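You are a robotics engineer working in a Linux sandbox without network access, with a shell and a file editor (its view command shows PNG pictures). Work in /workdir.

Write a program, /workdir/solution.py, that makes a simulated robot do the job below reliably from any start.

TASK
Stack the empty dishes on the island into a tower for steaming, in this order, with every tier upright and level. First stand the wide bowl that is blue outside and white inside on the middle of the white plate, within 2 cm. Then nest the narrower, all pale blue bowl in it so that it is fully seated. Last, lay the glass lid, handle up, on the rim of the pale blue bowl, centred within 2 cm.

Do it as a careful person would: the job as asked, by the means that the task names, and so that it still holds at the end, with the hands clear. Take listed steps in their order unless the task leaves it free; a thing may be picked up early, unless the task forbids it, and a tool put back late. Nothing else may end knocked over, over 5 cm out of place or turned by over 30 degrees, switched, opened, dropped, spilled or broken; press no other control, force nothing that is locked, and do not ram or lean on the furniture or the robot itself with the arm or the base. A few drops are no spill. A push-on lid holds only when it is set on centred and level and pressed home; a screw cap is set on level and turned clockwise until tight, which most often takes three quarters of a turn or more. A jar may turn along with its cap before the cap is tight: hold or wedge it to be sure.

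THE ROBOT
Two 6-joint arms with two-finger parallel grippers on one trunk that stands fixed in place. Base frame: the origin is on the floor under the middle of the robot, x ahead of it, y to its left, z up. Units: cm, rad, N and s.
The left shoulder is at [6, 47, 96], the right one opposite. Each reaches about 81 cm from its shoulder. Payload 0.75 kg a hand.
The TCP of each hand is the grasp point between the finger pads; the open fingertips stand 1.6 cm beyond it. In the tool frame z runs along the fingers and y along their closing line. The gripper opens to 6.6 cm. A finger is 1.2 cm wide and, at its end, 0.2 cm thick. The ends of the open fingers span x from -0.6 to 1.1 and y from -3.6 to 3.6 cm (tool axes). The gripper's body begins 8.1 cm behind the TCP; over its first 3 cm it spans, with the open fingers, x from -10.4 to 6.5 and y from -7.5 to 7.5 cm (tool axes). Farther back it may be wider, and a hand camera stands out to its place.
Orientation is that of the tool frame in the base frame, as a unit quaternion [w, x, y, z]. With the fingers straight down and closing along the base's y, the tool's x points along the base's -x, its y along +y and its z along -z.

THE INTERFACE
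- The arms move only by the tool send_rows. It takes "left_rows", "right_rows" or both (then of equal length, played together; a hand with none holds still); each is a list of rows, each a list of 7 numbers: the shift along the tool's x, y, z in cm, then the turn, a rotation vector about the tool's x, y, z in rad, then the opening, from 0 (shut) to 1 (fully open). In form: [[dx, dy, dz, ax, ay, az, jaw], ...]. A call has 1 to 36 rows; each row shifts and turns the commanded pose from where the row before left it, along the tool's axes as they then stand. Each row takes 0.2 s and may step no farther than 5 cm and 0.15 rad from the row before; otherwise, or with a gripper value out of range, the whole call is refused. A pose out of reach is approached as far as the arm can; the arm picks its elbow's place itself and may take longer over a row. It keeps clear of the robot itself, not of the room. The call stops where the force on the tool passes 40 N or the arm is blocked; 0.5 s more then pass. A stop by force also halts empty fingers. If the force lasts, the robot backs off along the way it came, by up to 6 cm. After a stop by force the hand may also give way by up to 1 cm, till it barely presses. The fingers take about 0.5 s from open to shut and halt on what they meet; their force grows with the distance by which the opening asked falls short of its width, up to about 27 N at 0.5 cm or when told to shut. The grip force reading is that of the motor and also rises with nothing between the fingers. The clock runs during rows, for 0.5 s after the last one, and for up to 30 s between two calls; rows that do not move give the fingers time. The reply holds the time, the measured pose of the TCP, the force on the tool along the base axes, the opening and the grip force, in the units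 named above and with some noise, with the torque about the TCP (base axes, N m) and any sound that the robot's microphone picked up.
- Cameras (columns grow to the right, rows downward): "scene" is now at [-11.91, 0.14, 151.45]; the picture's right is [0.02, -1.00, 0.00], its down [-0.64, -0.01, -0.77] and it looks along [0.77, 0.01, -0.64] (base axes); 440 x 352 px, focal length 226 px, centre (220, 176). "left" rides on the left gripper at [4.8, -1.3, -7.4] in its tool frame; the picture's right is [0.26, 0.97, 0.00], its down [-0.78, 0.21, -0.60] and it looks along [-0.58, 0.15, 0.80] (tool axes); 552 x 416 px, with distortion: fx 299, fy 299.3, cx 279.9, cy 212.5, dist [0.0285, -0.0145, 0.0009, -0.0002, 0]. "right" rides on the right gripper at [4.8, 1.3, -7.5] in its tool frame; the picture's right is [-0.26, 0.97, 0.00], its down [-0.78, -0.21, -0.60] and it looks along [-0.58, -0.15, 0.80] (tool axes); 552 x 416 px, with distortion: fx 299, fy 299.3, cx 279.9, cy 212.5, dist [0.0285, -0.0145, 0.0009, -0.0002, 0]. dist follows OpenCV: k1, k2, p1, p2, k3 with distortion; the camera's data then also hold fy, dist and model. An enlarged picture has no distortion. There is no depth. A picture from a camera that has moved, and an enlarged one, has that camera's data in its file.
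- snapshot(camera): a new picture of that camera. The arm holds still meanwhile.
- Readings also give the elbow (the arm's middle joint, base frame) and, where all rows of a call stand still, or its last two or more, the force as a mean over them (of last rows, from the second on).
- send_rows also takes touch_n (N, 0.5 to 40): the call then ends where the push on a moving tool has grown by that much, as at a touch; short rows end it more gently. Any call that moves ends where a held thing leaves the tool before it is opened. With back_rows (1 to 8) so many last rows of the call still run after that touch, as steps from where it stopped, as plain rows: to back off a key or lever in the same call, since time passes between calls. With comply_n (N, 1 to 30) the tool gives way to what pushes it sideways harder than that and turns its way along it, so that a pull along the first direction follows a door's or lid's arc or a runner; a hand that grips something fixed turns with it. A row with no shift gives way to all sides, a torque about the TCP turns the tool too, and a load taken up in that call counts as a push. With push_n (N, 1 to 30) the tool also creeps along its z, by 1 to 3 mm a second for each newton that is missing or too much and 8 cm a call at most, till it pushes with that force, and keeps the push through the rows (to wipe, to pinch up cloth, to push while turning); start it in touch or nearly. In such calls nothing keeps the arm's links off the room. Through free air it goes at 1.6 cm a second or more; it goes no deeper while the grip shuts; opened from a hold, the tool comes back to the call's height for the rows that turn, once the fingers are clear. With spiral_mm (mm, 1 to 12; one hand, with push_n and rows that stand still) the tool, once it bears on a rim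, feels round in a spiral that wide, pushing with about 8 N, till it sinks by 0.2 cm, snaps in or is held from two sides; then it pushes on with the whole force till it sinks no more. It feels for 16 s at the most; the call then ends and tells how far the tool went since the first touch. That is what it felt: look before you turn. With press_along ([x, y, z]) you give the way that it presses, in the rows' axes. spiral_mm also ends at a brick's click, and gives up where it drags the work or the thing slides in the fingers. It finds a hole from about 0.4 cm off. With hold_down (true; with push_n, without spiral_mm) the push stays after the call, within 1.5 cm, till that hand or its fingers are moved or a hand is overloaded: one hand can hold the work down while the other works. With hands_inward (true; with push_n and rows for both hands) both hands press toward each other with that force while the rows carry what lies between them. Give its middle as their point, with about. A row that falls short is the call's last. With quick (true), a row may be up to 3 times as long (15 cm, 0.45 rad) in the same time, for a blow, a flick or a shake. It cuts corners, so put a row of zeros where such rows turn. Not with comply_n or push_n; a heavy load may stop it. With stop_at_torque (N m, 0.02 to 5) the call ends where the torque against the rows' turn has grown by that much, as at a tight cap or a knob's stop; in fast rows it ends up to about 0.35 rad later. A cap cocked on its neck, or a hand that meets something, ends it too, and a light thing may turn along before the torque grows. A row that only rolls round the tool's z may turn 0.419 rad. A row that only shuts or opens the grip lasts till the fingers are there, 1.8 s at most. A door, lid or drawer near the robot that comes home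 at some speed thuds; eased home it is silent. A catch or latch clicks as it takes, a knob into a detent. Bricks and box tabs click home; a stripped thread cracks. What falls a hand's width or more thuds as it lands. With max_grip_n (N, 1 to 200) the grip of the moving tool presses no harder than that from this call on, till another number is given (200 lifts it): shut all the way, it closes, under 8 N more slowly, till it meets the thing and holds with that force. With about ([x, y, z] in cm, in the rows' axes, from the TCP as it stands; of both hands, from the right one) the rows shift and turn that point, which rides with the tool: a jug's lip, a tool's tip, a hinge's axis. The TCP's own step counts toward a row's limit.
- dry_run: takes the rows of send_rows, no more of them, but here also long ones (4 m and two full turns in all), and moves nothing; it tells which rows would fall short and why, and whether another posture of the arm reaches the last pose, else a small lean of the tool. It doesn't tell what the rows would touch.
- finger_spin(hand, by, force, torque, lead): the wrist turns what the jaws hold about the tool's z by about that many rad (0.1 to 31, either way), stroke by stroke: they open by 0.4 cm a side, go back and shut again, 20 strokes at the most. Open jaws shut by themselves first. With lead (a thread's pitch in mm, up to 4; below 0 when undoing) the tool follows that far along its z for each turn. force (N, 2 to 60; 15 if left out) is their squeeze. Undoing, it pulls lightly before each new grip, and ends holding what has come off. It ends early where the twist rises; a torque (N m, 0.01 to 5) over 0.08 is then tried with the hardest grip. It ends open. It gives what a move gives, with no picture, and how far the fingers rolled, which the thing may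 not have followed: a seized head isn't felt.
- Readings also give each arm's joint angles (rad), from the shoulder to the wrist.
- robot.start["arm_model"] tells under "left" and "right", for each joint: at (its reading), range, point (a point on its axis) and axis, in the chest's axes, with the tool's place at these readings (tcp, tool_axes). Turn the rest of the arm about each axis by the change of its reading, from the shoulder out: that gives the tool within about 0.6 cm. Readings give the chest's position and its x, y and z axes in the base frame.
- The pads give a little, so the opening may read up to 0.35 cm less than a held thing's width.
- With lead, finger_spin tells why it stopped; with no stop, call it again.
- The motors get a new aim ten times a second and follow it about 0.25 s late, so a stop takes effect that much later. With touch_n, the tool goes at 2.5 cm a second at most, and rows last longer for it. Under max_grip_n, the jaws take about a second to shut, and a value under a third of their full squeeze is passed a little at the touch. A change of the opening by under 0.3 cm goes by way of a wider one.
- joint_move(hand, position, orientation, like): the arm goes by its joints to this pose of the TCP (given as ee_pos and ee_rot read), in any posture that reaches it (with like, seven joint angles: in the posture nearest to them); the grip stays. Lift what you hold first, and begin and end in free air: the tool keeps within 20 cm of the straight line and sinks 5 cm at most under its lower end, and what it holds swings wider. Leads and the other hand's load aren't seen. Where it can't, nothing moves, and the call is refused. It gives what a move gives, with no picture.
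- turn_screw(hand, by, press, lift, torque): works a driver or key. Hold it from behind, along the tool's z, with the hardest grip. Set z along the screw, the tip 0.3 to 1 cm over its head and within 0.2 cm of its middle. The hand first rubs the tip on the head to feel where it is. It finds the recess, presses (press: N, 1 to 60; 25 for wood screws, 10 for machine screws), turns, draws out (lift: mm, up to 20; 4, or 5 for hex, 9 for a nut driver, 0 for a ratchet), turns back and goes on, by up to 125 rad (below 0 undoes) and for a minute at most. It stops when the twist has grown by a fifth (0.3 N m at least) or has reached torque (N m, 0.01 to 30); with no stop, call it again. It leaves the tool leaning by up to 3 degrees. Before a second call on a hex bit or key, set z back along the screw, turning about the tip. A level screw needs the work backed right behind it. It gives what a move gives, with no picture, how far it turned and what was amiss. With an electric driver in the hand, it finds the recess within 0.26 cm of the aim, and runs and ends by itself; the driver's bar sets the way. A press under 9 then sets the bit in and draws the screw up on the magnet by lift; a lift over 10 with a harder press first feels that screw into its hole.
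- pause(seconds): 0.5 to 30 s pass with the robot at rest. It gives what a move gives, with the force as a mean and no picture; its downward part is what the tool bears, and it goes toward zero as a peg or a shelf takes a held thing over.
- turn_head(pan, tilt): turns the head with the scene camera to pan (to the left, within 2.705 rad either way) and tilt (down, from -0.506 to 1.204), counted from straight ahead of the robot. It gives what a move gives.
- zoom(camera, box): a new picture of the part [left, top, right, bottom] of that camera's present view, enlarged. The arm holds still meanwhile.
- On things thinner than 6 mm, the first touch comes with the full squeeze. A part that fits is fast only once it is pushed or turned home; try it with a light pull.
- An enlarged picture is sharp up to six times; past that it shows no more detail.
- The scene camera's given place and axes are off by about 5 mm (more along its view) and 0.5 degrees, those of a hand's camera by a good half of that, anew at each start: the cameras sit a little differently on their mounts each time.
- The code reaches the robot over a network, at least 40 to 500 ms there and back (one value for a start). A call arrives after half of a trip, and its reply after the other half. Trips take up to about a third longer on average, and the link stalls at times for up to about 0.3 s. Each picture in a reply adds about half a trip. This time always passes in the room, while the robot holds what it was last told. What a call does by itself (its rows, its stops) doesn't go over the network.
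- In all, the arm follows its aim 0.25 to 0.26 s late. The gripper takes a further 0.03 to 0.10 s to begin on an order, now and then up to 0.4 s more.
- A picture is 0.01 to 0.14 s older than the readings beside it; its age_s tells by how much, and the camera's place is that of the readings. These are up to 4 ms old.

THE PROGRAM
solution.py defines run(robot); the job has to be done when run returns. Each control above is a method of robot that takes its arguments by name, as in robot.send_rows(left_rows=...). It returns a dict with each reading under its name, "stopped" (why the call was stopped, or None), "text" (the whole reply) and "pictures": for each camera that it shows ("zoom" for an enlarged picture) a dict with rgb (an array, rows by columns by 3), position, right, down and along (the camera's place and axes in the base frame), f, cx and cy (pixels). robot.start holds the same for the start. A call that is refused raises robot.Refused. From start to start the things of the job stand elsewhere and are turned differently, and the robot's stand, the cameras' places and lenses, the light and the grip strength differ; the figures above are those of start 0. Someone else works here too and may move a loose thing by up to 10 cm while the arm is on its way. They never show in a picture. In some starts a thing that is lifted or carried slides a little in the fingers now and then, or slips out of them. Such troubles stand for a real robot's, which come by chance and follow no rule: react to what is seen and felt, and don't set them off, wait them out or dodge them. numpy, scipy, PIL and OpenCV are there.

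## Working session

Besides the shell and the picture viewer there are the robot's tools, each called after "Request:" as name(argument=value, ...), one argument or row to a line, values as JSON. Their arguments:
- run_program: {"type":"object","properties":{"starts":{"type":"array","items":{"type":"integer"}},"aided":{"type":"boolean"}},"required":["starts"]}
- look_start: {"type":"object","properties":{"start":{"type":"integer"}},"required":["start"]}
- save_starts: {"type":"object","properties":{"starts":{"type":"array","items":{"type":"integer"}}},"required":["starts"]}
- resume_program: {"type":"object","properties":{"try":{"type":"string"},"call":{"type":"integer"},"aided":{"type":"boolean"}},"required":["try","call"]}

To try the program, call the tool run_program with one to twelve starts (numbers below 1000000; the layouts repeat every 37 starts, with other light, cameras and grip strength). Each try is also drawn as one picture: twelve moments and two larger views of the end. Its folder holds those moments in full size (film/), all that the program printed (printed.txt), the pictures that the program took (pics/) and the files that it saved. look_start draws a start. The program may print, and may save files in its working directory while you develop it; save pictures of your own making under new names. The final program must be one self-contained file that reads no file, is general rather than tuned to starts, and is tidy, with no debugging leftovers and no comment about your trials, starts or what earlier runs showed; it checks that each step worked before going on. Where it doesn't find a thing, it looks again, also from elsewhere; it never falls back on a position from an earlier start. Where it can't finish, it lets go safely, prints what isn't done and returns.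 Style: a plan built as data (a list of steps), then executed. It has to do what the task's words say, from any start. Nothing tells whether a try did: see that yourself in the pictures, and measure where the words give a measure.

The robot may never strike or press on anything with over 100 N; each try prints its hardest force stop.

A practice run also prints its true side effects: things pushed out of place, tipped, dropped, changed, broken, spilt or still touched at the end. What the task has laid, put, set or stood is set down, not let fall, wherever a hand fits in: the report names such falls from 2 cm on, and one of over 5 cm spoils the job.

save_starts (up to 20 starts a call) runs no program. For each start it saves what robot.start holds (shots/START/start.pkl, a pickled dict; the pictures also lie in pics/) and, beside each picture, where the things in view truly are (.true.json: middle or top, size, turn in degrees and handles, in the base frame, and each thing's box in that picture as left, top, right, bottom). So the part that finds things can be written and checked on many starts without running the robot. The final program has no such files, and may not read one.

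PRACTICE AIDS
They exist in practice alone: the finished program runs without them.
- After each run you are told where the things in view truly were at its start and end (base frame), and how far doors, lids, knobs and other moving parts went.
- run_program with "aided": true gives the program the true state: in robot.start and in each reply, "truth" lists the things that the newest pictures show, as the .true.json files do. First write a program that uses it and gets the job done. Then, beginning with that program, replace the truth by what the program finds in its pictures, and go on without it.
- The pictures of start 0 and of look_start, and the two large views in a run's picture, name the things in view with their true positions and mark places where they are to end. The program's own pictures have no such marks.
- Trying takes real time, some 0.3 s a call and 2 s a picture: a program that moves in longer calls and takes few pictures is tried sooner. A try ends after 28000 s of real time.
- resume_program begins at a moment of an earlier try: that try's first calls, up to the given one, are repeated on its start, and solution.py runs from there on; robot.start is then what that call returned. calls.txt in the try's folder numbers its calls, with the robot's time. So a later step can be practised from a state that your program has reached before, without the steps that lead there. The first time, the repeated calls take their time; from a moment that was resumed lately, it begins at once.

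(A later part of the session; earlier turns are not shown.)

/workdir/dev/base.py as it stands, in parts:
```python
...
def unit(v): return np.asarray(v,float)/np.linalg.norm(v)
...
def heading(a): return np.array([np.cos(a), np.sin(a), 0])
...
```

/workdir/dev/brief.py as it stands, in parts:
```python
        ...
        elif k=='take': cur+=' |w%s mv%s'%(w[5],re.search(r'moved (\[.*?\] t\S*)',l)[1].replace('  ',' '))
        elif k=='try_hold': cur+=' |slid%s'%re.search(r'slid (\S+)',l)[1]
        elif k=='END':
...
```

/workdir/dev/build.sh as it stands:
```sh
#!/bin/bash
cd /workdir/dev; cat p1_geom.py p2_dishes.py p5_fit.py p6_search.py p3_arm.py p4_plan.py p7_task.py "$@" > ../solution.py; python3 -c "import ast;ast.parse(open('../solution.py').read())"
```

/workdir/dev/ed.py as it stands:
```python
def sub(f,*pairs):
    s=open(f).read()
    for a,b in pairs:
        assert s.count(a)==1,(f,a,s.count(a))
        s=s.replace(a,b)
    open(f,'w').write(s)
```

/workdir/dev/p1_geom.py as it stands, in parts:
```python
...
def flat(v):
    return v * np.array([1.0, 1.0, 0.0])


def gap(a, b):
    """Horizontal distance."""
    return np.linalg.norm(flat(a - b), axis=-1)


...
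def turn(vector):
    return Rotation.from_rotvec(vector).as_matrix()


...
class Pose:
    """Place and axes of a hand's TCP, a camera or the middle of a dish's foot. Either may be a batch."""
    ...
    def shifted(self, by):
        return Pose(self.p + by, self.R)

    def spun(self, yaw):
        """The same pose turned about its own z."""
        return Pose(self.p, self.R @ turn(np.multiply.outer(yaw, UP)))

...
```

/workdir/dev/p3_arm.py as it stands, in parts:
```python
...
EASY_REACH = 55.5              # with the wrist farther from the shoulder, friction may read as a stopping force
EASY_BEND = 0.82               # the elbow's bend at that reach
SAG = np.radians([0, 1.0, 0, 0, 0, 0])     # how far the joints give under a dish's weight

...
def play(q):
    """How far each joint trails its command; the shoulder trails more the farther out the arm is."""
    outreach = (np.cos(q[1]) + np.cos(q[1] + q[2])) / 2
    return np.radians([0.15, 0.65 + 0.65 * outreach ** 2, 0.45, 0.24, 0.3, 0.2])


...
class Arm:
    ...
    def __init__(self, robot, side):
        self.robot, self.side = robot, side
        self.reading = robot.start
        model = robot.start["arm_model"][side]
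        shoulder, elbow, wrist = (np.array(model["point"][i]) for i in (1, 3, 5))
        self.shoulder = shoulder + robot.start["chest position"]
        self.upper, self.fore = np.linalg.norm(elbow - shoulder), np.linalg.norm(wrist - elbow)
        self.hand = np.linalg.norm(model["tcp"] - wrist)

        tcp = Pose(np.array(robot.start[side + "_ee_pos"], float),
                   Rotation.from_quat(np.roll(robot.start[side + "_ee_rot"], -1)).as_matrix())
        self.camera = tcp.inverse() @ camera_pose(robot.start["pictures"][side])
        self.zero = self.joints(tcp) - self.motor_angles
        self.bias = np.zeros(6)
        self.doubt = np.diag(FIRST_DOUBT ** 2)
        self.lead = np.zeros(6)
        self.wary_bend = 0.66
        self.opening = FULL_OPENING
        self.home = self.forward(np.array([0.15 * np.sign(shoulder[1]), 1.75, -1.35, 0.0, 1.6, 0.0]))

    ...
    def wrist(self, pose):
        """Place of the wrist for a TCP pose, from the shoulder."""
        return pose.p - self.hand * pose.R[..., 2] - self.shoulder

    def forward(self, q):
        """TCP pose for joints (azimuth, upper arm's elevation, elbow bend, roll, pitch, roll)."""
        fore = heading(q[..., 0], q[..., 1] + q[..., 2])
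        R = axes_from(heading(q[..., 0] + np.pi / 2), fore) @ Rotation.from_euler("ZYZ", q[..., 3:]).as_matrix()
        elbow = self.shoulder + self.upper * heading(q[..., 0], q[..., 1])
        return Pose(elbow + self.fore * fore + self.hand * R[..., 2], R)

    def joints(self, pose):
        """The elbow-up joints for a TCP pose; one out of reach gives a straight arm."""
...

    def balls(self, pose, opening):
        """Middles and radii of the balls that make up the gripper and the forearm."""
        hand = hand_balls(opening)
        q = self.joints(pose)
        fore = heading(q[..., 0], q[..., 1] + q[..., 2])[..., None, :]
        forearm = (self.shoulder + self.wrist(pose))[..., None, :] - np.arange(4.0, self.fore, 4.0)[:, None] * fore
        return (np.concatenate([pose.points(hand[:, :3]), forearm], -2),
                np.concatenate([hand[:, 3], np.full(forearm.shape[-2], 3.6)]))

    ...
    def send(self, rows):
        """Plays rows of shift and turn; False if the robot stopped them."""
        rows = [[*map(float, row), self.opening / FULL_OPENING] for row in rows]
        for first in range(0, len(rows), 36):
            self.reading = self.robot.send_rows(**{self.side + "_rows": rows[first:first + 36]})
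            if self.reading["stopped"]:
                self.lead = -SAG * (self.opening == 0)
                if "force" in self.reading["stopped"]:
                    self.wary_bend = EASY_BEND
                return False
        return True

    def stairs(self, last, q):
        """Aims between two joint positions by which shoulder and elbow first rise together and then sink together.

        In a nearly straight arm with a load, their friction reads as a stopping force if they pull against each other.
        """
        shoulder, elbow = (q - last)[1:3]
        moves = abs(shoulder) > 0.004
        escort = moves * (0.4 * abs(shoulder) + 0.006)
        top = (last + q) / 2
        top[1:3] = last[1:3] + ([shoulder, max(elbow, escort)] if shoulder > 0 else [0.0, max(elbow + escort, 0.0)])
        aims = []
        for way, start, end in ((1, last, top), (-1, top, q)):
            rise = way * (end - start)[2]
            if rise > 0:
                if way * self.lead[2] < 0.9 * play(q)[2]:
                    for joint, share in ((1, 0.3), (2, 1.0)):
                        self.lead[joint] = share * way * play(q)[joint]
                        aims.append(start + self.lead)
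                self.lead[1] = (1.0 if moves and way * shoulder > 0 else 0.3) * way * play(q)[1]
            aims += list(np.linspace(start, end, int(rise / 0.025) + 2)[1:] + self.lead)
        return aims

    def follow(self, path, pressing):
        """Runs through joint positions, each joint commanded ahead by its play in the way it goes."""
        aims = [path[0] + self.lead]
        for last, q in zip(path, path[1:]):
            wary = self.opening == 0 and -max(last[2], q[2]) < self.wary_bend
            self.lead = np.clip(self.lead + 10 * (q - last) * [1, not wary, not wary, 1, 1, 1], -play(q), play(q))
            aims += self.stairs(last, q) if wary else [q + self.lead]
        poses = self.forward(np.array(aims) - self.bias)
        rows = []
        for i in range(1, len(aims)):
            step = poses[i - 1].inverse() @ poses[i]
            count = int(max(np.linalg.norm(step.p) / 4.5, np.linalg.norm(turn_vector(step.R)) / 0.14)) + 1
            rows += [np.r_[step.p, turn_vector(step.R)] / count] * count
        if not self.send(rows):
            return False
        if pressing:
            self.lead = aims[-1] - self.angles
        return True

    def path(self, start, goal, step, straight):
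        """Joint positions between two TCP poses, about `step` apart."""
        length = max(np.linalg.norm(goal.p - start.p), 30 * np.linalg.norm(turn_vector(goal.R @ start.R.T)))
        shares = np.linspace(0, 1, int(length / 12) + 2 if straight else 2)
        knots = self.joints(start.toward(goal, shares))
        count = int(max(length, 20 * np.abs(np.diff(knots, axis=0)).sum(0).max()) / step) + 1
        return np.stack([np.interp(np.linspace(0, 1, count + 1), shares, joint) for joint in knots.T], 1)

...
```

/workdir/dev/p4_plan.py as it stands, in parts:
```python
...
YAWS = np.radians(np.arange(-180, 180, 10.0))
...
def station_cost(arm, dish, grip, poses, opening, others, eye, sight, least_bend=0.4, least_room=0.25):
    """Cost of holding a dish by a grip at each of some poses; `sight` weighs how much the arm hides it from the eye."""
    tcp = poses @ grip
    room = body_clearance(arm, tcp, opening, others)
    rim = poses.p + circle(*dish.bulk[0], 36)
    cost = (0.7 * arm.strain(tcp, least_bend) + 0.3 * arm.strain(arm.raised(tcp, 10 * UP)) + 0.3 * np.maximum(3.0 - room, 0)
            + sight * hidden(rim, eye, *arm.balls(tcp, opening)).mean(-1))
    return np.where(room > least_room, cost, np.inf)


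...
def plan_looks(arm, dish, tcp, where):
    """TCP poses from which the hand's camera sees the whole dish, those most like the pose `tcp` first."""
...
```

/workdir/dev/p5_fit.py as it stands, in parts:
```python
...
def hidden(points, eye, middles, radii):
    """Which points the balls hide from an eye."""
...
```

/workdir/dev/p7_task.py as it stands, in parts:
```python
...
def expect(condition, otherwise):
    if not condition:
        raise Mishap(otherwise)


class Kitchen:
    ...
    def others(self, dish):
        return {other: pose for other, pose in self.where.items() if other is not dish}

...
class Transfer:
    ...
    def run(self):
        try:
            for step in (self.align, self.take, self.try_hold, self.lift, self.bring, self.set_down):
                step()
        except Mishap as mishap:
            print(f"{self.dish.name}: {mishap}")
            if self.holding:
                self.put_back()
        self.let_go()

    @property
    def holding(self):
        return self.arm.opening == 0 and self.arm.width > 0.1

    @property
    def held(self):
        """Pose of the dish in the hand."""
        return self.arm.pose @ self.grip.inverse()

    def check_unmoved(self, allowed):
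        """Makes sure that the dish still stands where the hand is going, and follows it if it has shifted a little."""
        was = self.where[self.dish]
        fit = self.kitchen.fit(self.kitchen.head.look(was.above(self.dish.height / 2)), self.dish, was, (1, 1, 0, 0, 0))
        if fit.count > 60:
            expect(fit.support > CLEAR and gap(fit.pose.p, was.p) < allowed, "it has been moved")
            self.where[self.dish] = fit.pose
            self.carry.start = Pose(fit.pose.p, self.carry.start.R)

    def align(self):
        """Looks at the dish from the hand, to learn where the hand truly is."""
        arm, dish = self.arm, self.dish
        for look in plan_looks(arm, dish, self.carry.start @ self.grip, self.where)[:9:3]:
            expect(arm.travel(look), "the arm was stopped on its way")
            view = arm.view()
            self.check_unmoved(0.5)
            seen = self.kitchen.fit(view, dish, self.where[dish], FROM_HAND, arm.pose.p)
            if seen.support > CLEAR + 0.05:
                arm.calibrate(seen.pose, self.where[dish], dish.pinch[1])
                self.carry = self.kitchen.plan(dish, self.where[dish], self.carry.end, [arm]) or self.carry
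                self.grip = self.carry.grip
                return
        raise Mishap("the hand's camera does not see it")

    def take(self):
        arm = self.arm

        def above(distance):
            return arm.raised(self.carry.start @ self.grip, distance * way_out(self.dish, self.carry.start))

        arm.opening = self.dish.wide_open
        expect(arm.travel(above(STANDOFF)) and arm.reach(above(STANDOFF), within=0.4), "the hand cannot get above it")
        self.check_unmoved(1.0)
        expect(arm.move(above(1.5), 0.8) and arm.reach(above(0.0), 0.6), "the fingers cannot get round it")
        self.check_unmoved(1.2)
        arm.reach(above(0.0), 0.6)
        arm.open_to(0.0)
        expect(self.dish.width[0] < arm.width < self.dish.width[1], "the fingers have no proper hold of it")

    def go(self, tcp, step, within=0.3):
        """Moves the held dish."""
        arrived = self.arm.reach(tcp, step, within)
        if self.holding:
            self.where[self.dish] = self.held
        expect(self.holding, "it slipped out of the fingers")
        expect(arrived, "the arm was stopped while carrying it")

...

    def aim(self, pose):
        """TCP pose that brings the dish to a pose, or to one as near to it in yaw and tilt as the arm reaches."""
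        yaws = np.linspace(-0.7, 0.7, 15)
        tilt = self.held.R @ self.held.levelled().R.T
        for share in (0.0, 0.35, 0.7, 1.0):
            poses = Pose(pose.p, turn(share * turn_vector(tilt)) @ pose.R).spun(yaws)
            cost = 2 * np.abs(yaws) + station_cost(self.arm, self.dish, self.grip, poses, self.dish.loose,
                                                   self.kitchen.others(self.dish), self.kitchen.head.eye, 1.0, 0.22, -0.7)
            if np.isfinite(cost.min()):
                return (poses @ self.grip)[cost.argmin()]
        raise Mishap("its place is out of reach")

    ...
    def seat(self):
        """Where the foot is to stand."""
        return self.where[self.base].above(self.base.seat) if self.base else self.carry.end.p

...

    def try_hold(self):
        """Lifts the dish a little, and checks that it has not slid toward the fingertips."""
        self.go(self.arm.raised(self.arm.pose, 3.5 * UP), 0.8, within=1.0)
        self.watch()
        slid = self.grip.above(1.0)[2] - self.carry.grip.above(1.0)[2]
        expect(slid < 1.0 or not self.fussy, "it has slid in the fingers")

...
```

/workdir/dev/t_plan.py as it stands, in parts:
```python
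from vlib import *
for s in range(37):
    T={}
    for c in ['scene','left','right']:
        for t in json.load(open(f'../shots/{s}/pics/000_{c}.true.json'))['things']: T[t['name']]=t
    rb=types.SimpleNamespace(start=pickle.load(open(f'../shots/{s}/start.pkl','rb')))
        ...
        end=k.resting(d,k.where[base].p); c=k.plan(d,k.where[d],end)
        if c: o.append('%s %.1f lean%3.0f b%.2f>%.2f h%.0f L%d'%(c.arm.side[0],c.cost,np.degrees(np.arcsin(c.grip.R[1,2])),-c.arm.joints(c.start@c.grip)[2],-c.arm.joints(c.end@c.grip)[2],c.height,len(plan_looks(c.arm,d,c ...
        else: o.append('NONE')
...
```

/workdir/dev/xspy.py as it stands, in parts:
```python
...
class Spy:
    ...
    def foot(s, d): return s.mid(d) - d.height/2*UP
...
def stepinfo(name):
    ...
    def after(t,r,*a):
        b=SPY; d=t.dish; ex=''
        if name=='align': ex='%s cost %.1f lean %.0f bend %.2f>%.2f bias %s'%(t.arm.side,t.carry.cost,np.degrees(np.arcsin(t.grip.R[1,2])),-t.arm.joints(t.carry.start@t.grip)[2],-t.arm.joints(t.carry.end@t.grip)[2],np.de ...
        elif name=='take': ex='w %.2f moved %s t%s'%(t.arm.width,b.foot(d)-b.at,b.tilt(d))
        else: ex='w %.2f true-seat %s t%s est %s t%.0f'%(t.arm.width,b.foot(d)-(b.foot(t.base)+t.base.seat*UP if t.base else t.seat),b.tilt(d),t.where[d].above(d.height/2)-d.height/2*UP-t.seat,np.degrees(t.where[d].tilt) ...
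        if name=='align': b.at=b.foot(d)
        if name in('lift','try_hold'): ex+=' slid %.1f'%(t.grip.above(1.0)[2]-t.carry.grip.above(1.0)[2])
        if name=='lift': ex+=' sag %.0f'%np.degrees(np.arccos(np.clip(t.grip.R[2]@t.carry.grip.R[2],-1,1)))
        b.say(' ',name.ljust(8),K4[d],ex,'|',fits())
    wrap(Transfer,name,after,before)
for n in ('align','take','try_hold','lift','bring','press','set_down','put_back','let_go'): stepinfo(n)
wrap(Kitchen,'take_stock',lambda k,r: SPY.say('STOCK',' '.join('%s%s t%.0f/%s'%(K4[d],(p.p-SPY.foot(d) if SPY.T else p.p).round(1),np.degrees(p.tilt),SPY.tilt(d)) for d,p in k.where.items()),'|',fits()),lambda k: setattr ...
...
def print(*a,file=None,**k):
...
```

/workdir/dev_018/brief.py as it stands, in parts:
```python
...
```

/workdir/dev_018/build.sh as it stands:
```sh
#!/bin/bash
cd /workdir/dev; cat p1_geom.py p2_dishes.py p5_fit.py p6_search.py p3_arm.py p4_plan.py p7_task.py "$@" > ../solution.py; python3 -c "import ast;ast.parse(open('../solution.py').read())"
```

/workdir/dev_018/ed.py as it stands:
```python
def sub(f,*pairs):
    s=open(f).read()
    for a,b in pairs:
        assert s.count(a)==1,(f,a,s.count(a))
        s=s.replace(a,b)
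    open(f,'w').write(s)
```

```bash
cd /workdir/dev; cp p3_arm.py p3_arm_stairs.py; python3 - <<'E'
from ed import sub
s=open('p3_arm.py').read()
a=s.index("    def stairs(self"); b=s.index("        poses = self.forward(np.array(aims) - self.bias)")
s=s[:a]+'''    def follow(self, path, pressing):
        """Runs through joint positions, each joint commanded ahead by its play in the way it goes."""
        aims = [path[0] + self.lead]
        for last, q in zip(path, path[1:]):
            self.lead = np.clip(self.lead + 10 * (q - last), -play(q), play(q))
            aims.append(q + self.lead)
'''+s[b:]
open('p3_arm.py','w').write(s)
sub('p3_arm.py',
("        self.wary_bend = 0.66\n",""),
('''                if "force" in self.reading["stopped"]:
                    self.wary_bend = EASY_BEND
''',''),
("EASY_BEND = 0.82               # the elbow's bend at that reach\n","EASY_LEVER = 50.0              # with a longer lever the shoulder may fail to lift a dish\n"),
('''    def balls(self, pose, opening):''','''    def lever(self, pose, load):
        """Mean lever about the shoulder of the arm at a TCP pose with a dish at a point."""
        elbow = self.upper * np.cos(self.joints(pose)[..., 1])
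        return (elbow + gap(self.wrist(pose), 0) + gap((pose.p + load) / 2, self.shoulder)) / 3

    def balls(self, pose, opening):'''))
sub('p4_plan.py',
('''            + sight * hidden(rim''','''            + 0.5 * np.maximum(arm.lever(tcp, poses.p) - EASY_LEVER + 1.5, 0)
            + sight * hidden(rim'''))
sub('p7_task.py',
("(self.align, self.take, self.try_hold,","(self.align, self.take, self.draw_in, self.try_hold,"),
('''    def try_hold(self):''','''    def draw_in(self):
        """Slides a dish that stands too far out to be lifted a little nearer along the counter."""
        arm, start = self.arm, self.carry.start
        excess = arm.lever(arm.pose, start.p) - EASY_LEVER
        way = min(1.3 * excess, 5.0) * unit(flat(arm.shoulder - start.p))
        if excess > 0.5 and all(gap(start.p + way, pose.p) > self.dish.radius + other.radius + 0.5
                                for other, pose in self.kitchen.others(self.dish).items()):
            self.carry.start = start.shifted(way)
            self.go(arm.pose.shifted(way), 0.5, within=1.0)

    def try_hold(self):'''))
sub('xspy.py',("('align','take','try_hold'","('align','take','draw_in','try_hold'"),
("ex='%s cost %.1f lean %.0f bend %.2f>%.2f bias %s'%(","ex='%s cost %.1f lean %.0f bend %.2f>%.2f/L%.0f>%.0f bias %s'%("),
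("-t.arm.joints(t.carry.end@t.grip)[2],","-t.arm.joints(t.carry.end@t.grip)[2],t.arm.lever(t.carry.start@t.grip,t.carry.start.p),t.arm.lever(t.carry.end@t.grip,t.carry.end.p),"),
("        if name=='align': b.at=b.foot(d)\n","        if name=='align': b.at=b.foot(d)\n        if name=='draw_in': ex+=' drawn %.1f'%gap(b.foot(d),b.at)\n"))
sub('brief.py',("        elif k=='try_hold'","        elif k=='draw_in' and float(re.search(r'drawn (\\S+)',l)[1])>1.2: cur+=' |drawn%s'%re.search(r'drawn (\\S+)',l)[1]\n        elif k=='try_hold'"))
sub('t_plan.py',("b%.2f>%.2f h%.0f L%d'","b%.2f>%.2f L%.1f>%.1f'"),("c.height,len(plan_looks(c.arm,d,c.start@c.grip,k.where))","c.arm.lever(c.start@c.grip,c.start.p),c.arm.lever(c.end@c.grip,c.end.p)"))
E
./build.sh xspy.py; python3 t_plan.py | cut -c1-140 | grep -E "L5|>5"
```

```text
0 NONE | l 6.1 lean-55 b1.45>0.69 L39.1>50.8 | NONE 0.6
1 l 6.1 lean-55 b0.70>0.91 L51.6>49.3 | l 4.4 lean-50 b1.65>0.76 L33.8>49.3 | NONE 0.5
3 l 1.6 lean-35 b0.79>1.32 L48.3>37.8 | l 0.8 lean  0 b1.57>0.91 L26.6>39.6 | r 6.1 lean-70 b1.06>0.61 L48.4>51.4 0.5
11 l 4.3 lean-50 b0.72>0.97 L50.9>46.1 | l 1.4 lean-20 b1.56>0.83 L30.6>44.1 | r 6.3 lean-70 b1.03>0.60 L48.2>51.5 0.5
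13 l 1.7 lean-30 b0.77>0.98 L47.9>44.4 | l 1.5 lean-20 b1.61>0.78 L29.8>44.7 | r 5.0 lean-70 b1.01>0.68 L47.5>50.7 0.5
15 l 6.7 lean-55 b0.61>0.89 L52.5>46.8 | l 1.2 lean-15 b1.48>0.80 L31.6>43.7 | NONE 0.5
16 l 3.0 lean-45 b0.77>0.82 L49.7>47.4 | l 1.6 lean-25 b1.63>0.81 L30.2>45.0 | r 4.4 lean-70 b1.07>0.73 L47.6>50.2 0.5
21 l 8.5 lean 55 b0.56>0.91 L52.9>48.7 | l 4.2 lean-50 b1.64>0.77 L34.0>49.2 | NONE 0.5
23 l 0.9 lean  0 b0.95>0.82 L42.6>44.8 | l 1.7 lean-30 b1.98>0.86 L21.3>45.1 | l 3.4 lean-60 b0.77>0.90 L51.1>45.2 0.5
26 NONE | l 7.3 lean-55 b1.45>0.61 L39.2>51.6 | NONE 0.5
29 l 1.3 lean-35 b0.80>0.84 L48.1>46.7 | l 1.9 lean-30 b2.01>0.83 L20.8>45.4 | r 5.7 lean-70 b1.14>0.64 L44.4>51.2 0.5
35 l 1.1 lean-25 b0.82>0.91 L46.8>44.2 | l 1.2 lean-15 b1.68>0.87 L27.0>42.9 | r 4.9 lean-70 b0.99>0.69 L46.8>50.6 0.5
```

Request:
run_program(
  starts=[38,26,58,37,48,60],
  aided=true,
)

```text
start 38: the program ran to its end; ended at 302 s after 260 calls; force stops 5, the hardest at 40 N; side effects: none; picture: runs/031_start38/film.png
truly, at the start (base frame, cm): cereal bowl middle [47.4, -14.6, 94.8], turned -172.0 degrees; side plate middle [66.9, 10.3, 92.4], turned 4.0 degrees; pale blue serving bowl middle [53.0, 28.6, 95.6], turned -90.0 degrees; spare bowl top [47.4, -14.6, 92.2], turned -172.0 degrees; saucepan lid middle [69.0, -11.4, 94.3], turned -90.0 degrees; vent key middle [43.1, -25.2, 92.0], slid to -0.0 (shut 0.0, open 0.2)
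truly, at the end (base frame, cm): cereal bowl middle [66.9, 10.1, 95.4], turned -96.0 degrees; side plate middle [66.9, 10.3, 92.4], turned 4.0 degrees; pale blue serving bowl middle [67.0, 10.1, 97.0], turned 4.0 degrees; spare bowl top [66.9, 10.1, 92.8], turned -96.0 degrees; saucepan lid middle [66.6, 10.2, 104.1], turned 61.0 degrees; skillet middle [53.3, -52.4, 100.5], turned 100.0 degrees; near burner grate middle [56.8, -52.1, 94.1], turned -90.0 degrees
truly, parts that move: vent key slides from 0 (shut) to 2 (open) mm: -0 at the start, -0 to -0 on the way, -0 at the end; island spoon drawer slides from 0 (shut) to 360 (open) mm: 0 at the start, 0 to 0 on the way, 0 at the end; downdraft vent slides from 0 (shut) to 200 (open) mm: -0 at the start, -0 to -0 on the way, -0 at the end; island utensil drawer slides from 0 (shut) to 360 (open) mm: 0 at the start, 0 to 0 on the way, 0 at the end

start 26: the program ran to its end; ended at 598 s after 481 calls; force stops 0; side effects: none; picture: runs/031_start26/film.png
truly, at the start (base frame, cm): cereal bowl middle [52.5, -18.2, 94.8], turned 65.0 degrees; side plate middle [65.0, 2.9, 92.4], turned -90.0 degrees; pale blue serving bowl middle [58.0, 22.9, 95.6], turned -90.0 degrees; spare bowl top [52.5, -18.2, 92.2], turned 65.0 degrees; saucepan lid middle [74.0, -17.1, 94.3], turned -90.0 degrees; skillet middle [58.3, -57.4, 100.5], turned 100.0 degrees; near burner grate middle [61.8, -57.1, 94.1], turned -90.0 degrees
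truly, at the end (base frame, cm): cereal bowl middle [64.8, 2.8, 95.4], turned 98.0 degrees; side plate middle [65.0, 2.9, 92.4], turned -90.0 degrees; pale blue serving bowl middle [65.0, 2.8, 97.0], turned -92.0 degrees; spare bowl top [64.8, 2.8, 92.8], turned 98.0 degrees; saucepan lid middle [65.0, 2.6, 104.1], turned 30.0 degrees; skillet middle [58.3, -57.3, 100.5], turned 100.0 degrees; near burner grate middle [61.8, -57.1, 94.1], turned -90.0 degrees
truly, parts that move: vent key slides from 0 (shut) to 2 (open) mm: -0 at the start, -0 to -0 on the way, -0 at the end; island spoon drawer slides from 0 (shut) to 360 (open) mm: 0 at the start, 0 to 0 on the way, 0 at the end; downdraft vent slides from 0 (shut) to 200 (open) mm: -0 at the start, -0 to -0 on the way, -0 at the end; island utensil drawer slides from 0 (shut) to 360 (open) mm: 0 at the start, 0 to 0 on the way, 0 at the end

start 58: the program ran to its end; ended at 320 s after 247 calls; force stops 0; side effects: none; picture: runs/031_start58/film.png
truly, at the start (base frame, cm): cereal bowl middle [48.1, -15.9, 94.8], turned 165.0 degrees; side plate middle [65.8, 8.8, 92.4], turned 86.0 degrees; pale blue serving bowl middle [53.0, 27.2, 95.6], turned -90.0 degrees; spare bowl top [48.1, -15.9, 92.2], turned 165.0 degrees; saucepan lid middle [69.0, -16.7, 94.3], turned 83.0 degrees
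truly, at the end (base frame, cm): cereal bowl middle [66.2, 8.7, 95.4], turned -137.0 degrees; side plate middle [65.8, 8.8, 92.4], turned 86.0 degrees; pale blue serving bowl middle [66.3, 8.7, 97.0], turned -30.0 degrees; spare bowl top [66.2, 8.7, 92.8], turned -137.0 degrees; saucepan lid middle [66.0, 8.6, 104.1], turned -106.0 degrees; skillet middle [53.3, -62.4, 100.5], turned 100.0 degrees; near burner grate middle [56.8, -62.1, 94.1], turned -90.0 degrees
truly, parts that move: vent key slides from 0 (shut) to 2 (open) mm: -0 at the start, -0 to -0 on the way, -0 at the end; island spoon drawer slides from 0 (shut) to 360 (open) mm: 0 at the start, 0 to 0 on the way, 0 at the end; downdraft vent slides from 0 (shut) to 200 (open) mm: -0 at the start, -0 to -0 on the way, -0 at the end; island utensil drawer slides from 0 (shut) to 360 (open) mm: 0 at the start, 0 to 0 on the way, 0 at the end

start 37: the program ran to its end; ended at 324 s after 264 calls; force stops 5, the hardest at 40 N; side effects: none; picture: runs/031_start37/film.png
truly, at the start (base frame, cm): cereal bowl middle [49.1, -24.3, 94.8], turned -117.0 degrees; side plate middle [65.5, 5.0, 92.4], turned -83.0 degrees; pale blue serving bowl middle [58.0, 23.3, 95.6], turned -90.0 degrees; spare bowl top [49.1, -24.3, 92.2], turned -117.0 degrees; saucepan lid middle [73.1, -17.1, 94.3], turned -179.0 degrees; vent key middle [48.1, -40.2, 92.0], slid to -0.0 (shut 0.0, open 0.2)
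truly, at the end (base frame, cm): cereal bowl middle [65.9, 4.7, 95.4], turned -121.0 degrees; side plate middle [65.5, 5.0, 92.4], turned -83.0 degrees; pale blue serving bowl middle [66.0, 4.5, 97.0], turned -44.0 degrees; saucepan lid middle [66.5, 4.6, 104.1], turned -52.0 degrees; vent key middle [48.1, -40.2, 92.0], slid to -0.0 (shut 0.0, open 0.2); skillet middle [58.3, -67.4, 100.5], turned 100.0 degrees; near burner grate middle [61.8, -67.1, 94.1], turned -90.0 degrees
truly, parts that move: vent key slides from 0 (shut) to 2 (open) mm: -0 at the start, -0 to -0 on the way, -0 at the end; island spoon drawer slides from 0 (shut) to 360 (open) mm: 0 at the start, 0 to 0 on the way, 0 at the end; downdraft vent slides from 0 (shut) to 200 (open) mm: -0 at the start, -0 to -0 on the way, -0 at the end; island utensil drawer slides from 0 (shut) to 360 (open) mm: 0 at the start, 0 to 0 on the way, 0 at the end

start 48: the program ran to its end; ended at 397 s after 310 calls; force stops 0; side effects: none; picture: runs/031_start48/film.png
truly, at the start (base frame, cm): cereal bowl middle [40.3, -17.8, 94.8], turned 33.0 degrees; side plate middle [55.0, 8.5, 92.4], turned -90.0 degrees; pale blue serving bowl middle [48.0, 28.5, 95.6], turned -90.0 degrees; spare bowl top [40.3, -17.8, 92.2], turned 33.0 degrees; saucepan lid middle [64.0, -11.5, 94.3], turned -90.0 degrees
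truly, at the end (base frame, cm): cereal bowl middle [55.4, 8.0, 95.4], turned 44.0 degrees; side plate middle [55.0, 8.5, 92.4], turned -90.0 degrees; pale blue serving bowl middle [55.6, 8.1, 97.0], turned -22.0 degrees; spare bowl top [55.4, 8.0, 92.8], turned 44.0 degrees; saucepan lid middle [55.5, 8.2, 104.1], turned 62.0 degrees; skillet middle [48.3, -57.4, 100.5], turned 100.0 degrees; near burner grate middle [51.8, -57.1, 94.1], turned -90.0 degrees
truly, parts that move: vent key slides from 0 (shut) to 2 (open) mm: -0 at the start, -0 to -0 on the way, -0 at the end; island spoon drawer slides from 0 (shut) to 360 (open) mm: 0 at the start, 0 to 0 on the way, 0 at the end; downdraft vent slides from 0 (shut) to 200 (open) mm: -0 at the start, -0 to -0 on the way, -0 at the end; island utensil drawer slides from 0 (shut) to 360 (open) mm: 0 at the start, 0 to 0 on the way, 0 at the end

start 60: the program ran to its end; ended at 212 s after 170 calls; force stops 0; side effects: none; picture: runs/031_start60/film.png
truly, at the start (base frame, cm): cereal bowl middle [39.1, -3.5, 94.8], turned 172.0 degrees; side plate middle [63.5, 18.5, 92.4], turned 92.0 degrees; pale blue serving bowl middle [43.0, 37.7, 95.6], turned -90.0 degrees; spare bowl top [39.1, -3.5, 92.2], turned 172.0 degrees; saucepan lid middle [59.0, -2.3, 94.3], turned -90.0 degrees; skillet middle [43.3, -42.4, 100.5], turned 100.0 degrees; near burner grate middle [46.8, -42.1, 94.1], turned -90.0 degrees
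truly, at the end (base frame, cm): cereal bowl middle [64.0, 18.2, 95.4], turned -132.0 degrees; side plate middle [63.5, 18.5, 92.4], turned 92.0 degrees; pale blue serving bowl middle [64.1, 18.2, 97.0], turned 7.0 degrees; spare bowl top [64.0, 18.2, 92.8], turned -132.0 degrees; saucepan lid middle [64.3, 18.0, 104.1], turned -21.0 degrees; skillet middle [43.3, -42.4, 100.5], turned 100.0 degrees; near burner grate middle [46.8, -42.1, 94.1], turned -90.0 degrees
truly, parts that move: island spoon drawer slides from 0 (shut) to 360 (open) mm: 0 at the start, 0 to 0 on the way, 0 at the end; vent key slides from 0 (shut) to 2 (open) mm: -0 at the start, -0 to -0 on the way, -0 at the end; downdraft vent slides from 0 (shut) to 200 (open) mm: -0 at the start, -0 to -0 on the way, -0 at the end; island utensil drawer slides from 0 (shut) to 360 (open) mm: 0 at the start, 0 to 0 on the way, 0 at the end
```

```bash
cd /workdir/dev; python3 brief.py '031*'
```

```text
== 031_start26
  24 cere r lean0 b0.85>1.05/L42>41 |w0.97 mv[-0.1 0.1 0. ] t1 |slid0.4 |w0.99 sag3 |s [-0.9 -0.3 0.1] t1 |l [-0.8 -0.1 -0. ] t0
  85 99s   SLID bring_cere [-0.2 -1.1 -0.3] h 5.2 t 6 w 1.29 since 5.8s
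  65 cere l lean55 b0.86>0.67/L47>52 |w1.51 mv[0. 0.3 0. ] t1 |slid-0.1 |w1.31 sag16 |s [-0.3 0.  0.1] t2 |l [-0.2 -0.1 0. ] t0
  128 >> pale blue bowl: its place is out of reach |  side[65.   2.9 91.4]t0 cere[64.8  2.8 92. ]t0 pale[ 55.9   24.2  101.55]t1 sauc[ 74.  -17.1  91.4]t0
  114 pale l lean-55 b0.93>0.54/L45>52 |w1.29 mv[0.3 0.6 0.2] t5 |slid0.4 |w1.21 sag4 |s [-0.57 -0.61 0.05] t2 |l [-0.67 -0.71 0.05] t0
  167 202s   SLID bring_pale [ 0.4 -0.4 -0.6] h 10.7 t 1 w 1.22 since 7.5s
  174 >> pale blue bowl: its place is out of reach | P0.82/173 side[65.   2.9 91.4]t0 cere[64.8  2.8 92. ]t0 pale[64.    2.8  94.65]t1 sauc[ 74.  -17.1  91.4]t0
  176 216s   SLID bring_pale [-0.4  0.5  0.8] h 10.4 t 0 w 1.2 since 7.5s
  152 pale l lean-55 b0.93>0.54/L45>52 |w1.26 mv[0.3 0.8 0.1] t4 |slid0.4 |w1.23 sag3 |w1.20 sag4 |s [-0.5 -0.64 0.05] t2 |l [-0.5 -0.74 0.05] t0
  221 >> pale blue bowl: its place is out of reach |  side[65.   2.9 91.4]t0 cere[64.8  2.8 92. ]t0 pale[ 55.9   22.8  102.35]t1 sauc[ 74.  -17.1  91.4]t0
  203 pale l lean-55 b0.92>0.54/L45>52 |w1.18 mv[0.3 0.7 0.3] t7 |slid0.3 |w0.71 sag10 |s [-0.54 -0.66 0.15] t3 |l [-0.84 -0.66 0.05] t0
  245 >> pale blue bowl: it has been moved | P0.22/235 side[65.   2.9 91.4]t0 cere[64.8  2.8 92. ]t0 pale[66.8  24.7  91.45]t0 sauc[ 74.  -17.1  91.4]t0
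   |l [ 2. 21.9 -1.4] t0
  stock 258  S0.98/95 C0.99/238 P0.23/270 P0.34/337 L0.81/286 P0.93/265
  284 >> pale blue bowl: its place is out of reach | P0.80/173 side[65.   2.9 91.4]t0 cere[64.8  2.8 92. ]t0 pale[64.2   3.1  95.05]t1 sauc[ 74.  -17.1  91.4]t0
  264 pale l lean-55 b0.91>0.55/L48>52 |w1.25 mv[-0.3 0.6 0.1] t3 |slid-0.0 |w1.23 sag3 |w1.23 sag4 |s [-0.57 -0.77 0.05] t1 |l [-0.57 -0.87 0.05] t0
  330 >> pale blue bowl: its place is out of reach |  side[65.   2.9 91.4]t0 cere[64.8  2.8 92. ]t0 pale[ 64.2   25.5  101.45]t1 sauc[ 74.  -17.1  91.4]t0
  315 pale l lean-55 b0.89>0.56/L48>52 |w1.14 mv[-0.3 0.5 0.2] t5 |slid-0.3 |w1.12 sag5 |s [-0.86 -0.71 0.05] t1 |l [-1.16 -0.61 0.05] t0
  357 pale l lean-55 b0.92>0.55/L47>52 |w1.22 mv[-0.3 0.7 0.2] t4 |slid0.2 |w1.21 sag3 |s [0.2 0.1 0. ] t2 |l [0.2 0. 0. ] t0
  420 520s   SLID bring_sauc [-0.5  1.6  1.2] h 13.5 t 2 w 3.9 since 10.1s
  404 sauc r lean-65 b0.67>1.06/L53>43 |w3.90 mv[0. 0.1 0. ] t0 |drawn3.5 |slid0.2 |w3.90 sag2 |s [-1. -0.4 -0. ] t0 |l [-1. -0.4 -0. ] t0
  446 sauc l lean-70 b0.95>0.54/L50>52 |w3.70 mv[-0.1 -0.1 0.1] t0 |slid0.4 |w3.70 sag0 |s [ 0. -0.1 0. ] t0 |l [ 0. -0.2 0. ] t0
  END 481 597s off [0.2, 0.2, 0.2] z [92.0, 92.85, 101.2] ['0', '0', '0', '0']
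== 031_start37
  39 40s   SLID bring_cere [0.8 0.3 0.2] h 2.6 t 1 w 0.86 since 5.2s
  24 cere r lean5 b0.87>1.12/L41>40 |w1.03 mv[0. 0. 0.] t0 |slid-0.1 |w0.86 sag6 |s [0.4 0.7 0.1] t2 |l [ 0.6 0.9 -0. ] t0
  69 cere l lean55 b0.82>0.77/L49>51 |w1.50 mv[0. 0.1 0. ] t1 |slid0.8 |w1.49 sag2 |s [ 0.3 -0.2 0.1] t2 |l [ 0.4 -0.4 0. ] t0
  126 pale l lean-55 b0.98>0.57/L45>52 |w1.31 mv[0.4 0.7 0.1] t2 |slid0.4 |w1.30 sag2 |s [ 0.2 -0.1 0.1] t1 |l [ 0.1 -0.1 0. ] t0
  196 241s   SLID bring_sauc [-0.3 -1.1  0. ] h 13.3 t 1 w 3.66 since 10.1s
  179 sauc r lean-65 b0.78>0.94/L52>45 |w3.66 mv[-0.1 0.1 0. ] t0 |drawn2.5 |slid0.2 |w3.66 sag1 |s [ 0.5 0.5 -0. ] t0 |l [ 0.5 0.5 -0. ] t0
  225 sauc l lean-70 b1.05>0.62/L49>51 |w3.65 mv[-0.4 -0.2 0.2] t0 |slid0.1 |w3.65 sag0 |s [0.5 0.1 0. ] t0 |l [0.5 0.1 0. ] t0
  END 264 323s off [0.5, 0.2, 0.5] z [92.0, 92.85, 101.2] ['0', '0', '0', '0']
  stops {'bring_pale': 3, 'set_down_pale': 2}
== 031_start38
  24 cere r lean0 b0.97>0.92/L41>42 |w1.06 mv[-0.4 0.4 0.1] t2 |slid0.4 |w1.00 sag4 |s [ 0.5 -1.  0.1] t1 |l [ 0.5 -1. -0. ] t0
  86 97s   SLID bring_cere [-2.1 -0.4  0.8] h 5.3 t 4 w 0.99 since 7.0s
  64 cere l lean45 b0.91>0.78/L44>50 |w1.32 mv[0.6 0.6 0.2] t3 |slid0.2 |w1.01 sag14 |s [ 0.1 -0.4 0.2] t3 |l [ 0.3 -0.5 0. ] t0
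  133 155s   SLID bring_pale [ 0.9 -1.7 -0.8] h 9.9 t 14 w 0.57 since 8.8s
  117 pale l lean-55 b0.89>0.74/L44>50 |w1.21 mv[0.5 0.5 0.1] t4 |slid-0.2 |w0.57 sag2 |s [0.2 0.1 0. ] t1 |l [0.1 0. 0. ] t0
  199 232s   SLID bring_sauc [ 0.7  0.7 -1.2] h 5.9 t 2 w 3.66 since 8.3s
  183 sauc r lean-60 b0.79>1.03/L51>43 |w3.64 mv[-0.1 0.1 0. ] t0 |drawn1.3 |slid0.5 |w3.65 sag1 |s [ 0.4 -1.1 -0. ] t0 |l [ 0.4 -1.1 -0. ] t0
  241 284s   SLID bring_sauc [ 0.1 -1.9 -0.6] h 13.2 t 4 w 3.5 since 7.7s
  225 sauc l lean-70 b1.10>0.79/L47>50 |w3.59 mv[0. 0. 0.] t0 |slid0.0 |w3.59 sag1 |s [-0.4 0.1 0. ] t0 |l [-0.4 0.1 0. ] t0
  END 260 301s off [0.2, 0.1, 0.4] z [92.0, 92.85, 101.2] ['0', '0', '0', '0']
  stops {'bring_pale': 1, 'press_pale': 3, 'let_go_pale': 1}
== 031_start48
  24 cere r lean5 b0.86>1.22/L40>38 |w0.99 mv[0. 0. 0.] t0 |slid0.1 |w0.99 sag3 |s [0. 0.4 0.1] t3 |l [ 0.  0.6 -0. ] t0
  81 98s   SLID bring_cere [-0.5  0.1  0.9] h 4.2 t 2 w 0.3 since 6.7s
  62 cere l lean5 b0.85>0.97/L43>43 |w1.12 mv[-0.3 0.  0. ] t1 |slid0.7 |w0.40 sag2 |s [ 0. -0.4 0.2] t4 |l [ 0.2 -0.6 0. ] t0
  125 153s   SLID bring_pale [ 2.4 14.   6.7] h 0.0 t 2 w 0.0 since 7.2s
  126 155s   SLID bring_pale [-2.3  4.6 -0.6] h 0.0 t 0 w 0.0 since 9.5s
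  127 156s   SLID bring_pale [ 0.3 -0.  -0.7] h 0.0 t 0 w 0.0 since 10.4s
  127 >> pale blue bowl: it slipped out of the fingers |  side[55.   8.5 91.4]t0 cere[55.2  7.9 92. ]t0 pale[52.4  26.7  91.45]t0 sauc[ 64.  -11.5  91.4]t0
  111 pale l lean-20 b0.98>0.82/L39>44 |w0.36 mv[-0.4 0.3 0.1] t3 |slid-0.1 |w0.36 sag3 |l [-2.8 18.8 -1.4] t0
  stock 141  S0.95/92 C0.99/233 P0.22/275 P0.30/269 L0.85/284 P0.92/283
  161 199s   SLID bring_pale [-0.3  1.   0.3] h 9.8 t 3 w 0.44 since 7.1s
  145 pale l lean-20 b0.95>0.83/L40>44 |w0.51 mv[-0.4 0.1 0.1] t2 |slid-0.3 |w0.51 sag1 |s [0. 0.1 0. ] t2 |l [0.2 0.1 0. ] t0
  195 >> glass lid: it has been moved | L0.20/233 side[55.   8.5 91.4]t0 cere[55.4  8.  92. ]t0 pale[55.6   8.1  92.85]t0 sauc[ 71.2 -10.8  91.4]t0
   |l [33.2 -1.8 -0. ] t0
  stock 205  S0.96/91 C0.94/142 P0.94/237 L0.20/274 L0.86/256
  211 >> glass lid: it has been moved | L0.80/216 side[55.   8.5 91.4]t0 cere[55.4  8.  92. ]t0 pale[55.6   8.1  92.85]t0 sauc[ 71.2 -10.8  91.4]t0
   |l [33.2 2.2 -0. ] t0
  227 sauc r lean-65 b0.73>0.90/L52>42 |w3.83 mv[0. 0. 0.1] t0 |drawn2.8 |slid0.3 |w3.79 sag0 |s [ 0.2 0.2 -0. ] t0 |l [ 0.2 0.2 -0. ] t0
  274 sauc l lean-45 b0.84>0.92/L48>43 |w3.86 mv[0.1 0.1 0. ] t0 |slid-0.0 |w3.73 sag4 |s [0. 0.1 0. ] t1 |l [-0.1 0.1 0. ] t0
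  END 310 396s off [0.6, 0.2, 0.1] z [92.0, 92.85, 101.2] ['0', '0', '0', '0']
  stops {'bring_pale': 1}
== 031_start58
  24 cere r lean0 b0.94>0.93/L41>42 |w1.00 mv[0.3 0.6 0.1] t1 |slid0.3 |w0.99 sag4 |s [ 0.1 -0.8 0.1] t1 |l [ 0.1 -0.7 -0. ] t0
  90 111s   SLID bring_cere [ 0.9  0.1 -0.4] h 4.0 t 2 w 1.08 since 7.8s
  70 cere l lean-40 b0.95>0.79/L45>49 |w1.09 mv[-1.1 -0.1 0. ] t1 |slid0.4 |w1.08 sag7 |s [0.1 0. 0.1] t1 |l [ 0.1 -0.1 0. ] t0
  135 171s   SLID bring_pale [ 0.6 -0.  -0.5] h 9.7 t 1 w 0.67 since 7.5s
  119 pale l lean-50 b1.14>0.84/L40>49 |w0.96 mv[-0.5 0.9 0.3] t7 |slid-0.3 |w0.67 sag9 |s [0.2 0. 0. ] t1 |l [0.1 0. 0. ] t0
  183 236s   SLID bring_sauc [ 0.3  0.7 -0.1] h 3.1 t 2 w 3.68 since 10.4s
  165 sauc r lean-55 b0.86>0.84/L49>44 |w3.68 mv[-0.1 0.2 0. ] t0 |slid0.4 |w3.68 sag2 |s [-0.1 -0.6 -0. ] t0 |l [-0.1 -0.6 -0. ] t0
  207 sauc l lean-65 b0.88>0.80/L48>48 |w3.87 mv[-0.2 0.1 0. ] t0 |slid0.4 |w3.87 sag0 |s [-0.2 -0.1 0. ] t0 |l [-0.3 -0.1 0. ] t0
  END 247 318s off [0.4, 0.1, 0.3] z [92.0, 92.85, 101.2] ['0', '0', '0', '0']
== 031_start60
  23 cere l lean0 b0.84>0.84/L44>45 |w0.92 mv[-0.3 0.1 0.1] t1 |slid-0.0 |w0.91 sag4 |s [-0.2 -0.1 0.1] t1 |l [ 0. -0.1 0. ] t0
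  76 pale l lean-25 b1.16>0.81/L35>45 |w0.41 mv[0.2 0.2 0.1] t2 |slid0.2 |w0.40 sag2 |s [0.2 0. 0. ] t1 |l [ 0.1 -0.1 0. ] t0
  117 >> glass lid: it has been moved | L0.14/257 side[63.5 18.5 91.4]t0 cere[64.  18.3 92. ]t0 pale[64.1  18.2  92.85]t0 sauc[49.7  0.7 91.4]t0
   |l [-14.4 -17.5 -9.8] t0
  stock 130  S0.80/80 C0.87/123 P0.98/205 L0.18/296 L0.33/276 L0.82/328
  134 sauc l lean-50 b0.85>0.90/L47>45 |w3.68 mv[0.1 0. 0. ] t0 |slid0.0 |w3.68 sag1 |s [ 0. -0.1 0. ] t0 |l [ 0.2 -0.2 0. ] t0
  END 170 210s off [0.6, 0.1, 0.3] z [92.0, 92.85, 101.2] ['0', '0', '0', '0']
```

```bash
cd /workdir/dev; python3 - <<'E'
from ed import sub
s=open('p7_task.py').read()
a=s.index("    def aim(self, pose):"); b=s.index("    @property\n    def seat(self)")
s=s[:a]+'''    def aim(self, pose):
        """TCP pose that brings the dish to a pose, or to one as near to it in yaw and tilt as the arm reaches."""
        yaws, tilts, ways = (grid.ravel() for grid in np.meshgrid(np.linspace(-0.7, 0.7, 15), (0.0, 0.05, 0.1, 0.15), YAWS[::4]))
        poses = Pose(pose.p, turn(tilts[:, None] * heading(ways)) @ pose.spun(yaws).R)
        cost = 2 * np.abs(yaws) + 35 * tilts + station_cost(self.arm, self.dish, self.grip, poses, self.dish.loose,
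                                                            self.kitchen.others(self.dish), self.kitchen.head.eye, 1.0, 0.22, -0.7)
        expect(np.isfinite(cost.min()), "its place is out of reach")
        return (poses @ self.grip)[cost.argmin()]

'''+s[b:]
open('p7_task.py','w').write(s)
sub('p7_task.py',("def check_unmoved(self, allowed):","def check_unmoved(self):"),("< allowed, ","< 1.1, "),("check_unmoved(0.5)","check_unmoved()"),("check_unmoved(1.0)","check_unmoved()"),("check_unmoved(1.2)","check_unmoved()"))
open('q.py','w').write('''import sys,glob,re,collections,math
for d in sorted(sum([glob.glob('/workdir/runs/'+g) for g in sys.argv[1:]],[])):
    try: L=open(d+'/log.txt').read().split('\\n')
    except Exception: continue
    out=[]; stops=collections.Counter(); n=0; slides=0; end=''; last=''
    for l in L:
        w=l.split()
        if len(w)<3: continue
        k=w[2]
        if k=='STOP': stops[w[3]]+=1
        elif k=='align': last='%s %s %s lean%s b%s'%(w[0],w[3],w[4][0],w[8],w[10]); n+=1
        elif k=='SLID':
            if ' w 0.0 ' in l:
                if not out or 'OUT' not in out[-1]: out.append(w[0]+' OUT '+' '.join(w[3:]))
            else: slides+=1
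        elif k=='END':
            P=[[float(x) for x in m.split()] for m in re.findall(r'\\[(.*?)\\]',l)]
            end='%s calls'%w[0]
            if P[0][0]==P[0][0]: end+=' off %s z %s t%s'%([round(math.dist(P[i][:2],P[i-1][:2]),1) for i in (1,2,3)],[p[2] for p in P[1:]],','.join(re.findall(r'\\]t(\\S+)',l)))
        elif k=='set_down':
            m=re.search(r'true-seat \\[(.*?)\\] t(\\S*)',l); v=[float(x) for x in m[1].split()]
            if m[2]!='None' and (int(m[2])>4 or v[2]>0.6): out.append('%s set %s t%s'%(last,v,m[2]))
        elif k=='>>' and w[3]!='Done:':
            t=l[l.index('>>')+3:]; t,rest=t.split('|',1)
            if 'has been moved' in t and re.match(r' \\w0\\.[0-3]',rest): out.append(w[0]+' moved:'+t[:4])
            else: out.append('%s %s|%s'%(w[0],t,re.sub(' +',' ',rest)[:200]))
        elif k in('CRASH','TEXT'): out.append(l[:250])
    print('==',d.split('/')[-1],end,'grips',n,'slides',slides,dict(stops) or '')
    for o in out: print('   ',o)
''')
E
./build.sh xspy.py; python3 q.py '031_start48'
```

```text
== 031_start48 310 calls off [0.6, 0.2, 0.1] z [92.0, 92.85, 101.2] t0,0,0,0 grips 6 slides 2 {'bring_pale': 1}
    125 OUT bring_pale [ 2.4 14. 6.7] h 0.0 t 2 w 0.0 since 7.2s
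    127 pale blue bowl: it slipped out of the fingers | side[55. 8.5 91.4]t0 cere[55.2 7.9 92. ]t0 pale[52.4 26.7 91.45]t0 sauc[ 64. -11.5 91.4]t0
    195 moved:glas
    211 glass lid: it has been moved | L0.80/216 side[55. 8.5 91.4]t0 cere[55.4 8. 92. ]t0 pale[55.6 8.1 92.85]t0 sauc[ 71.2 -10.8 91.4]t0
```

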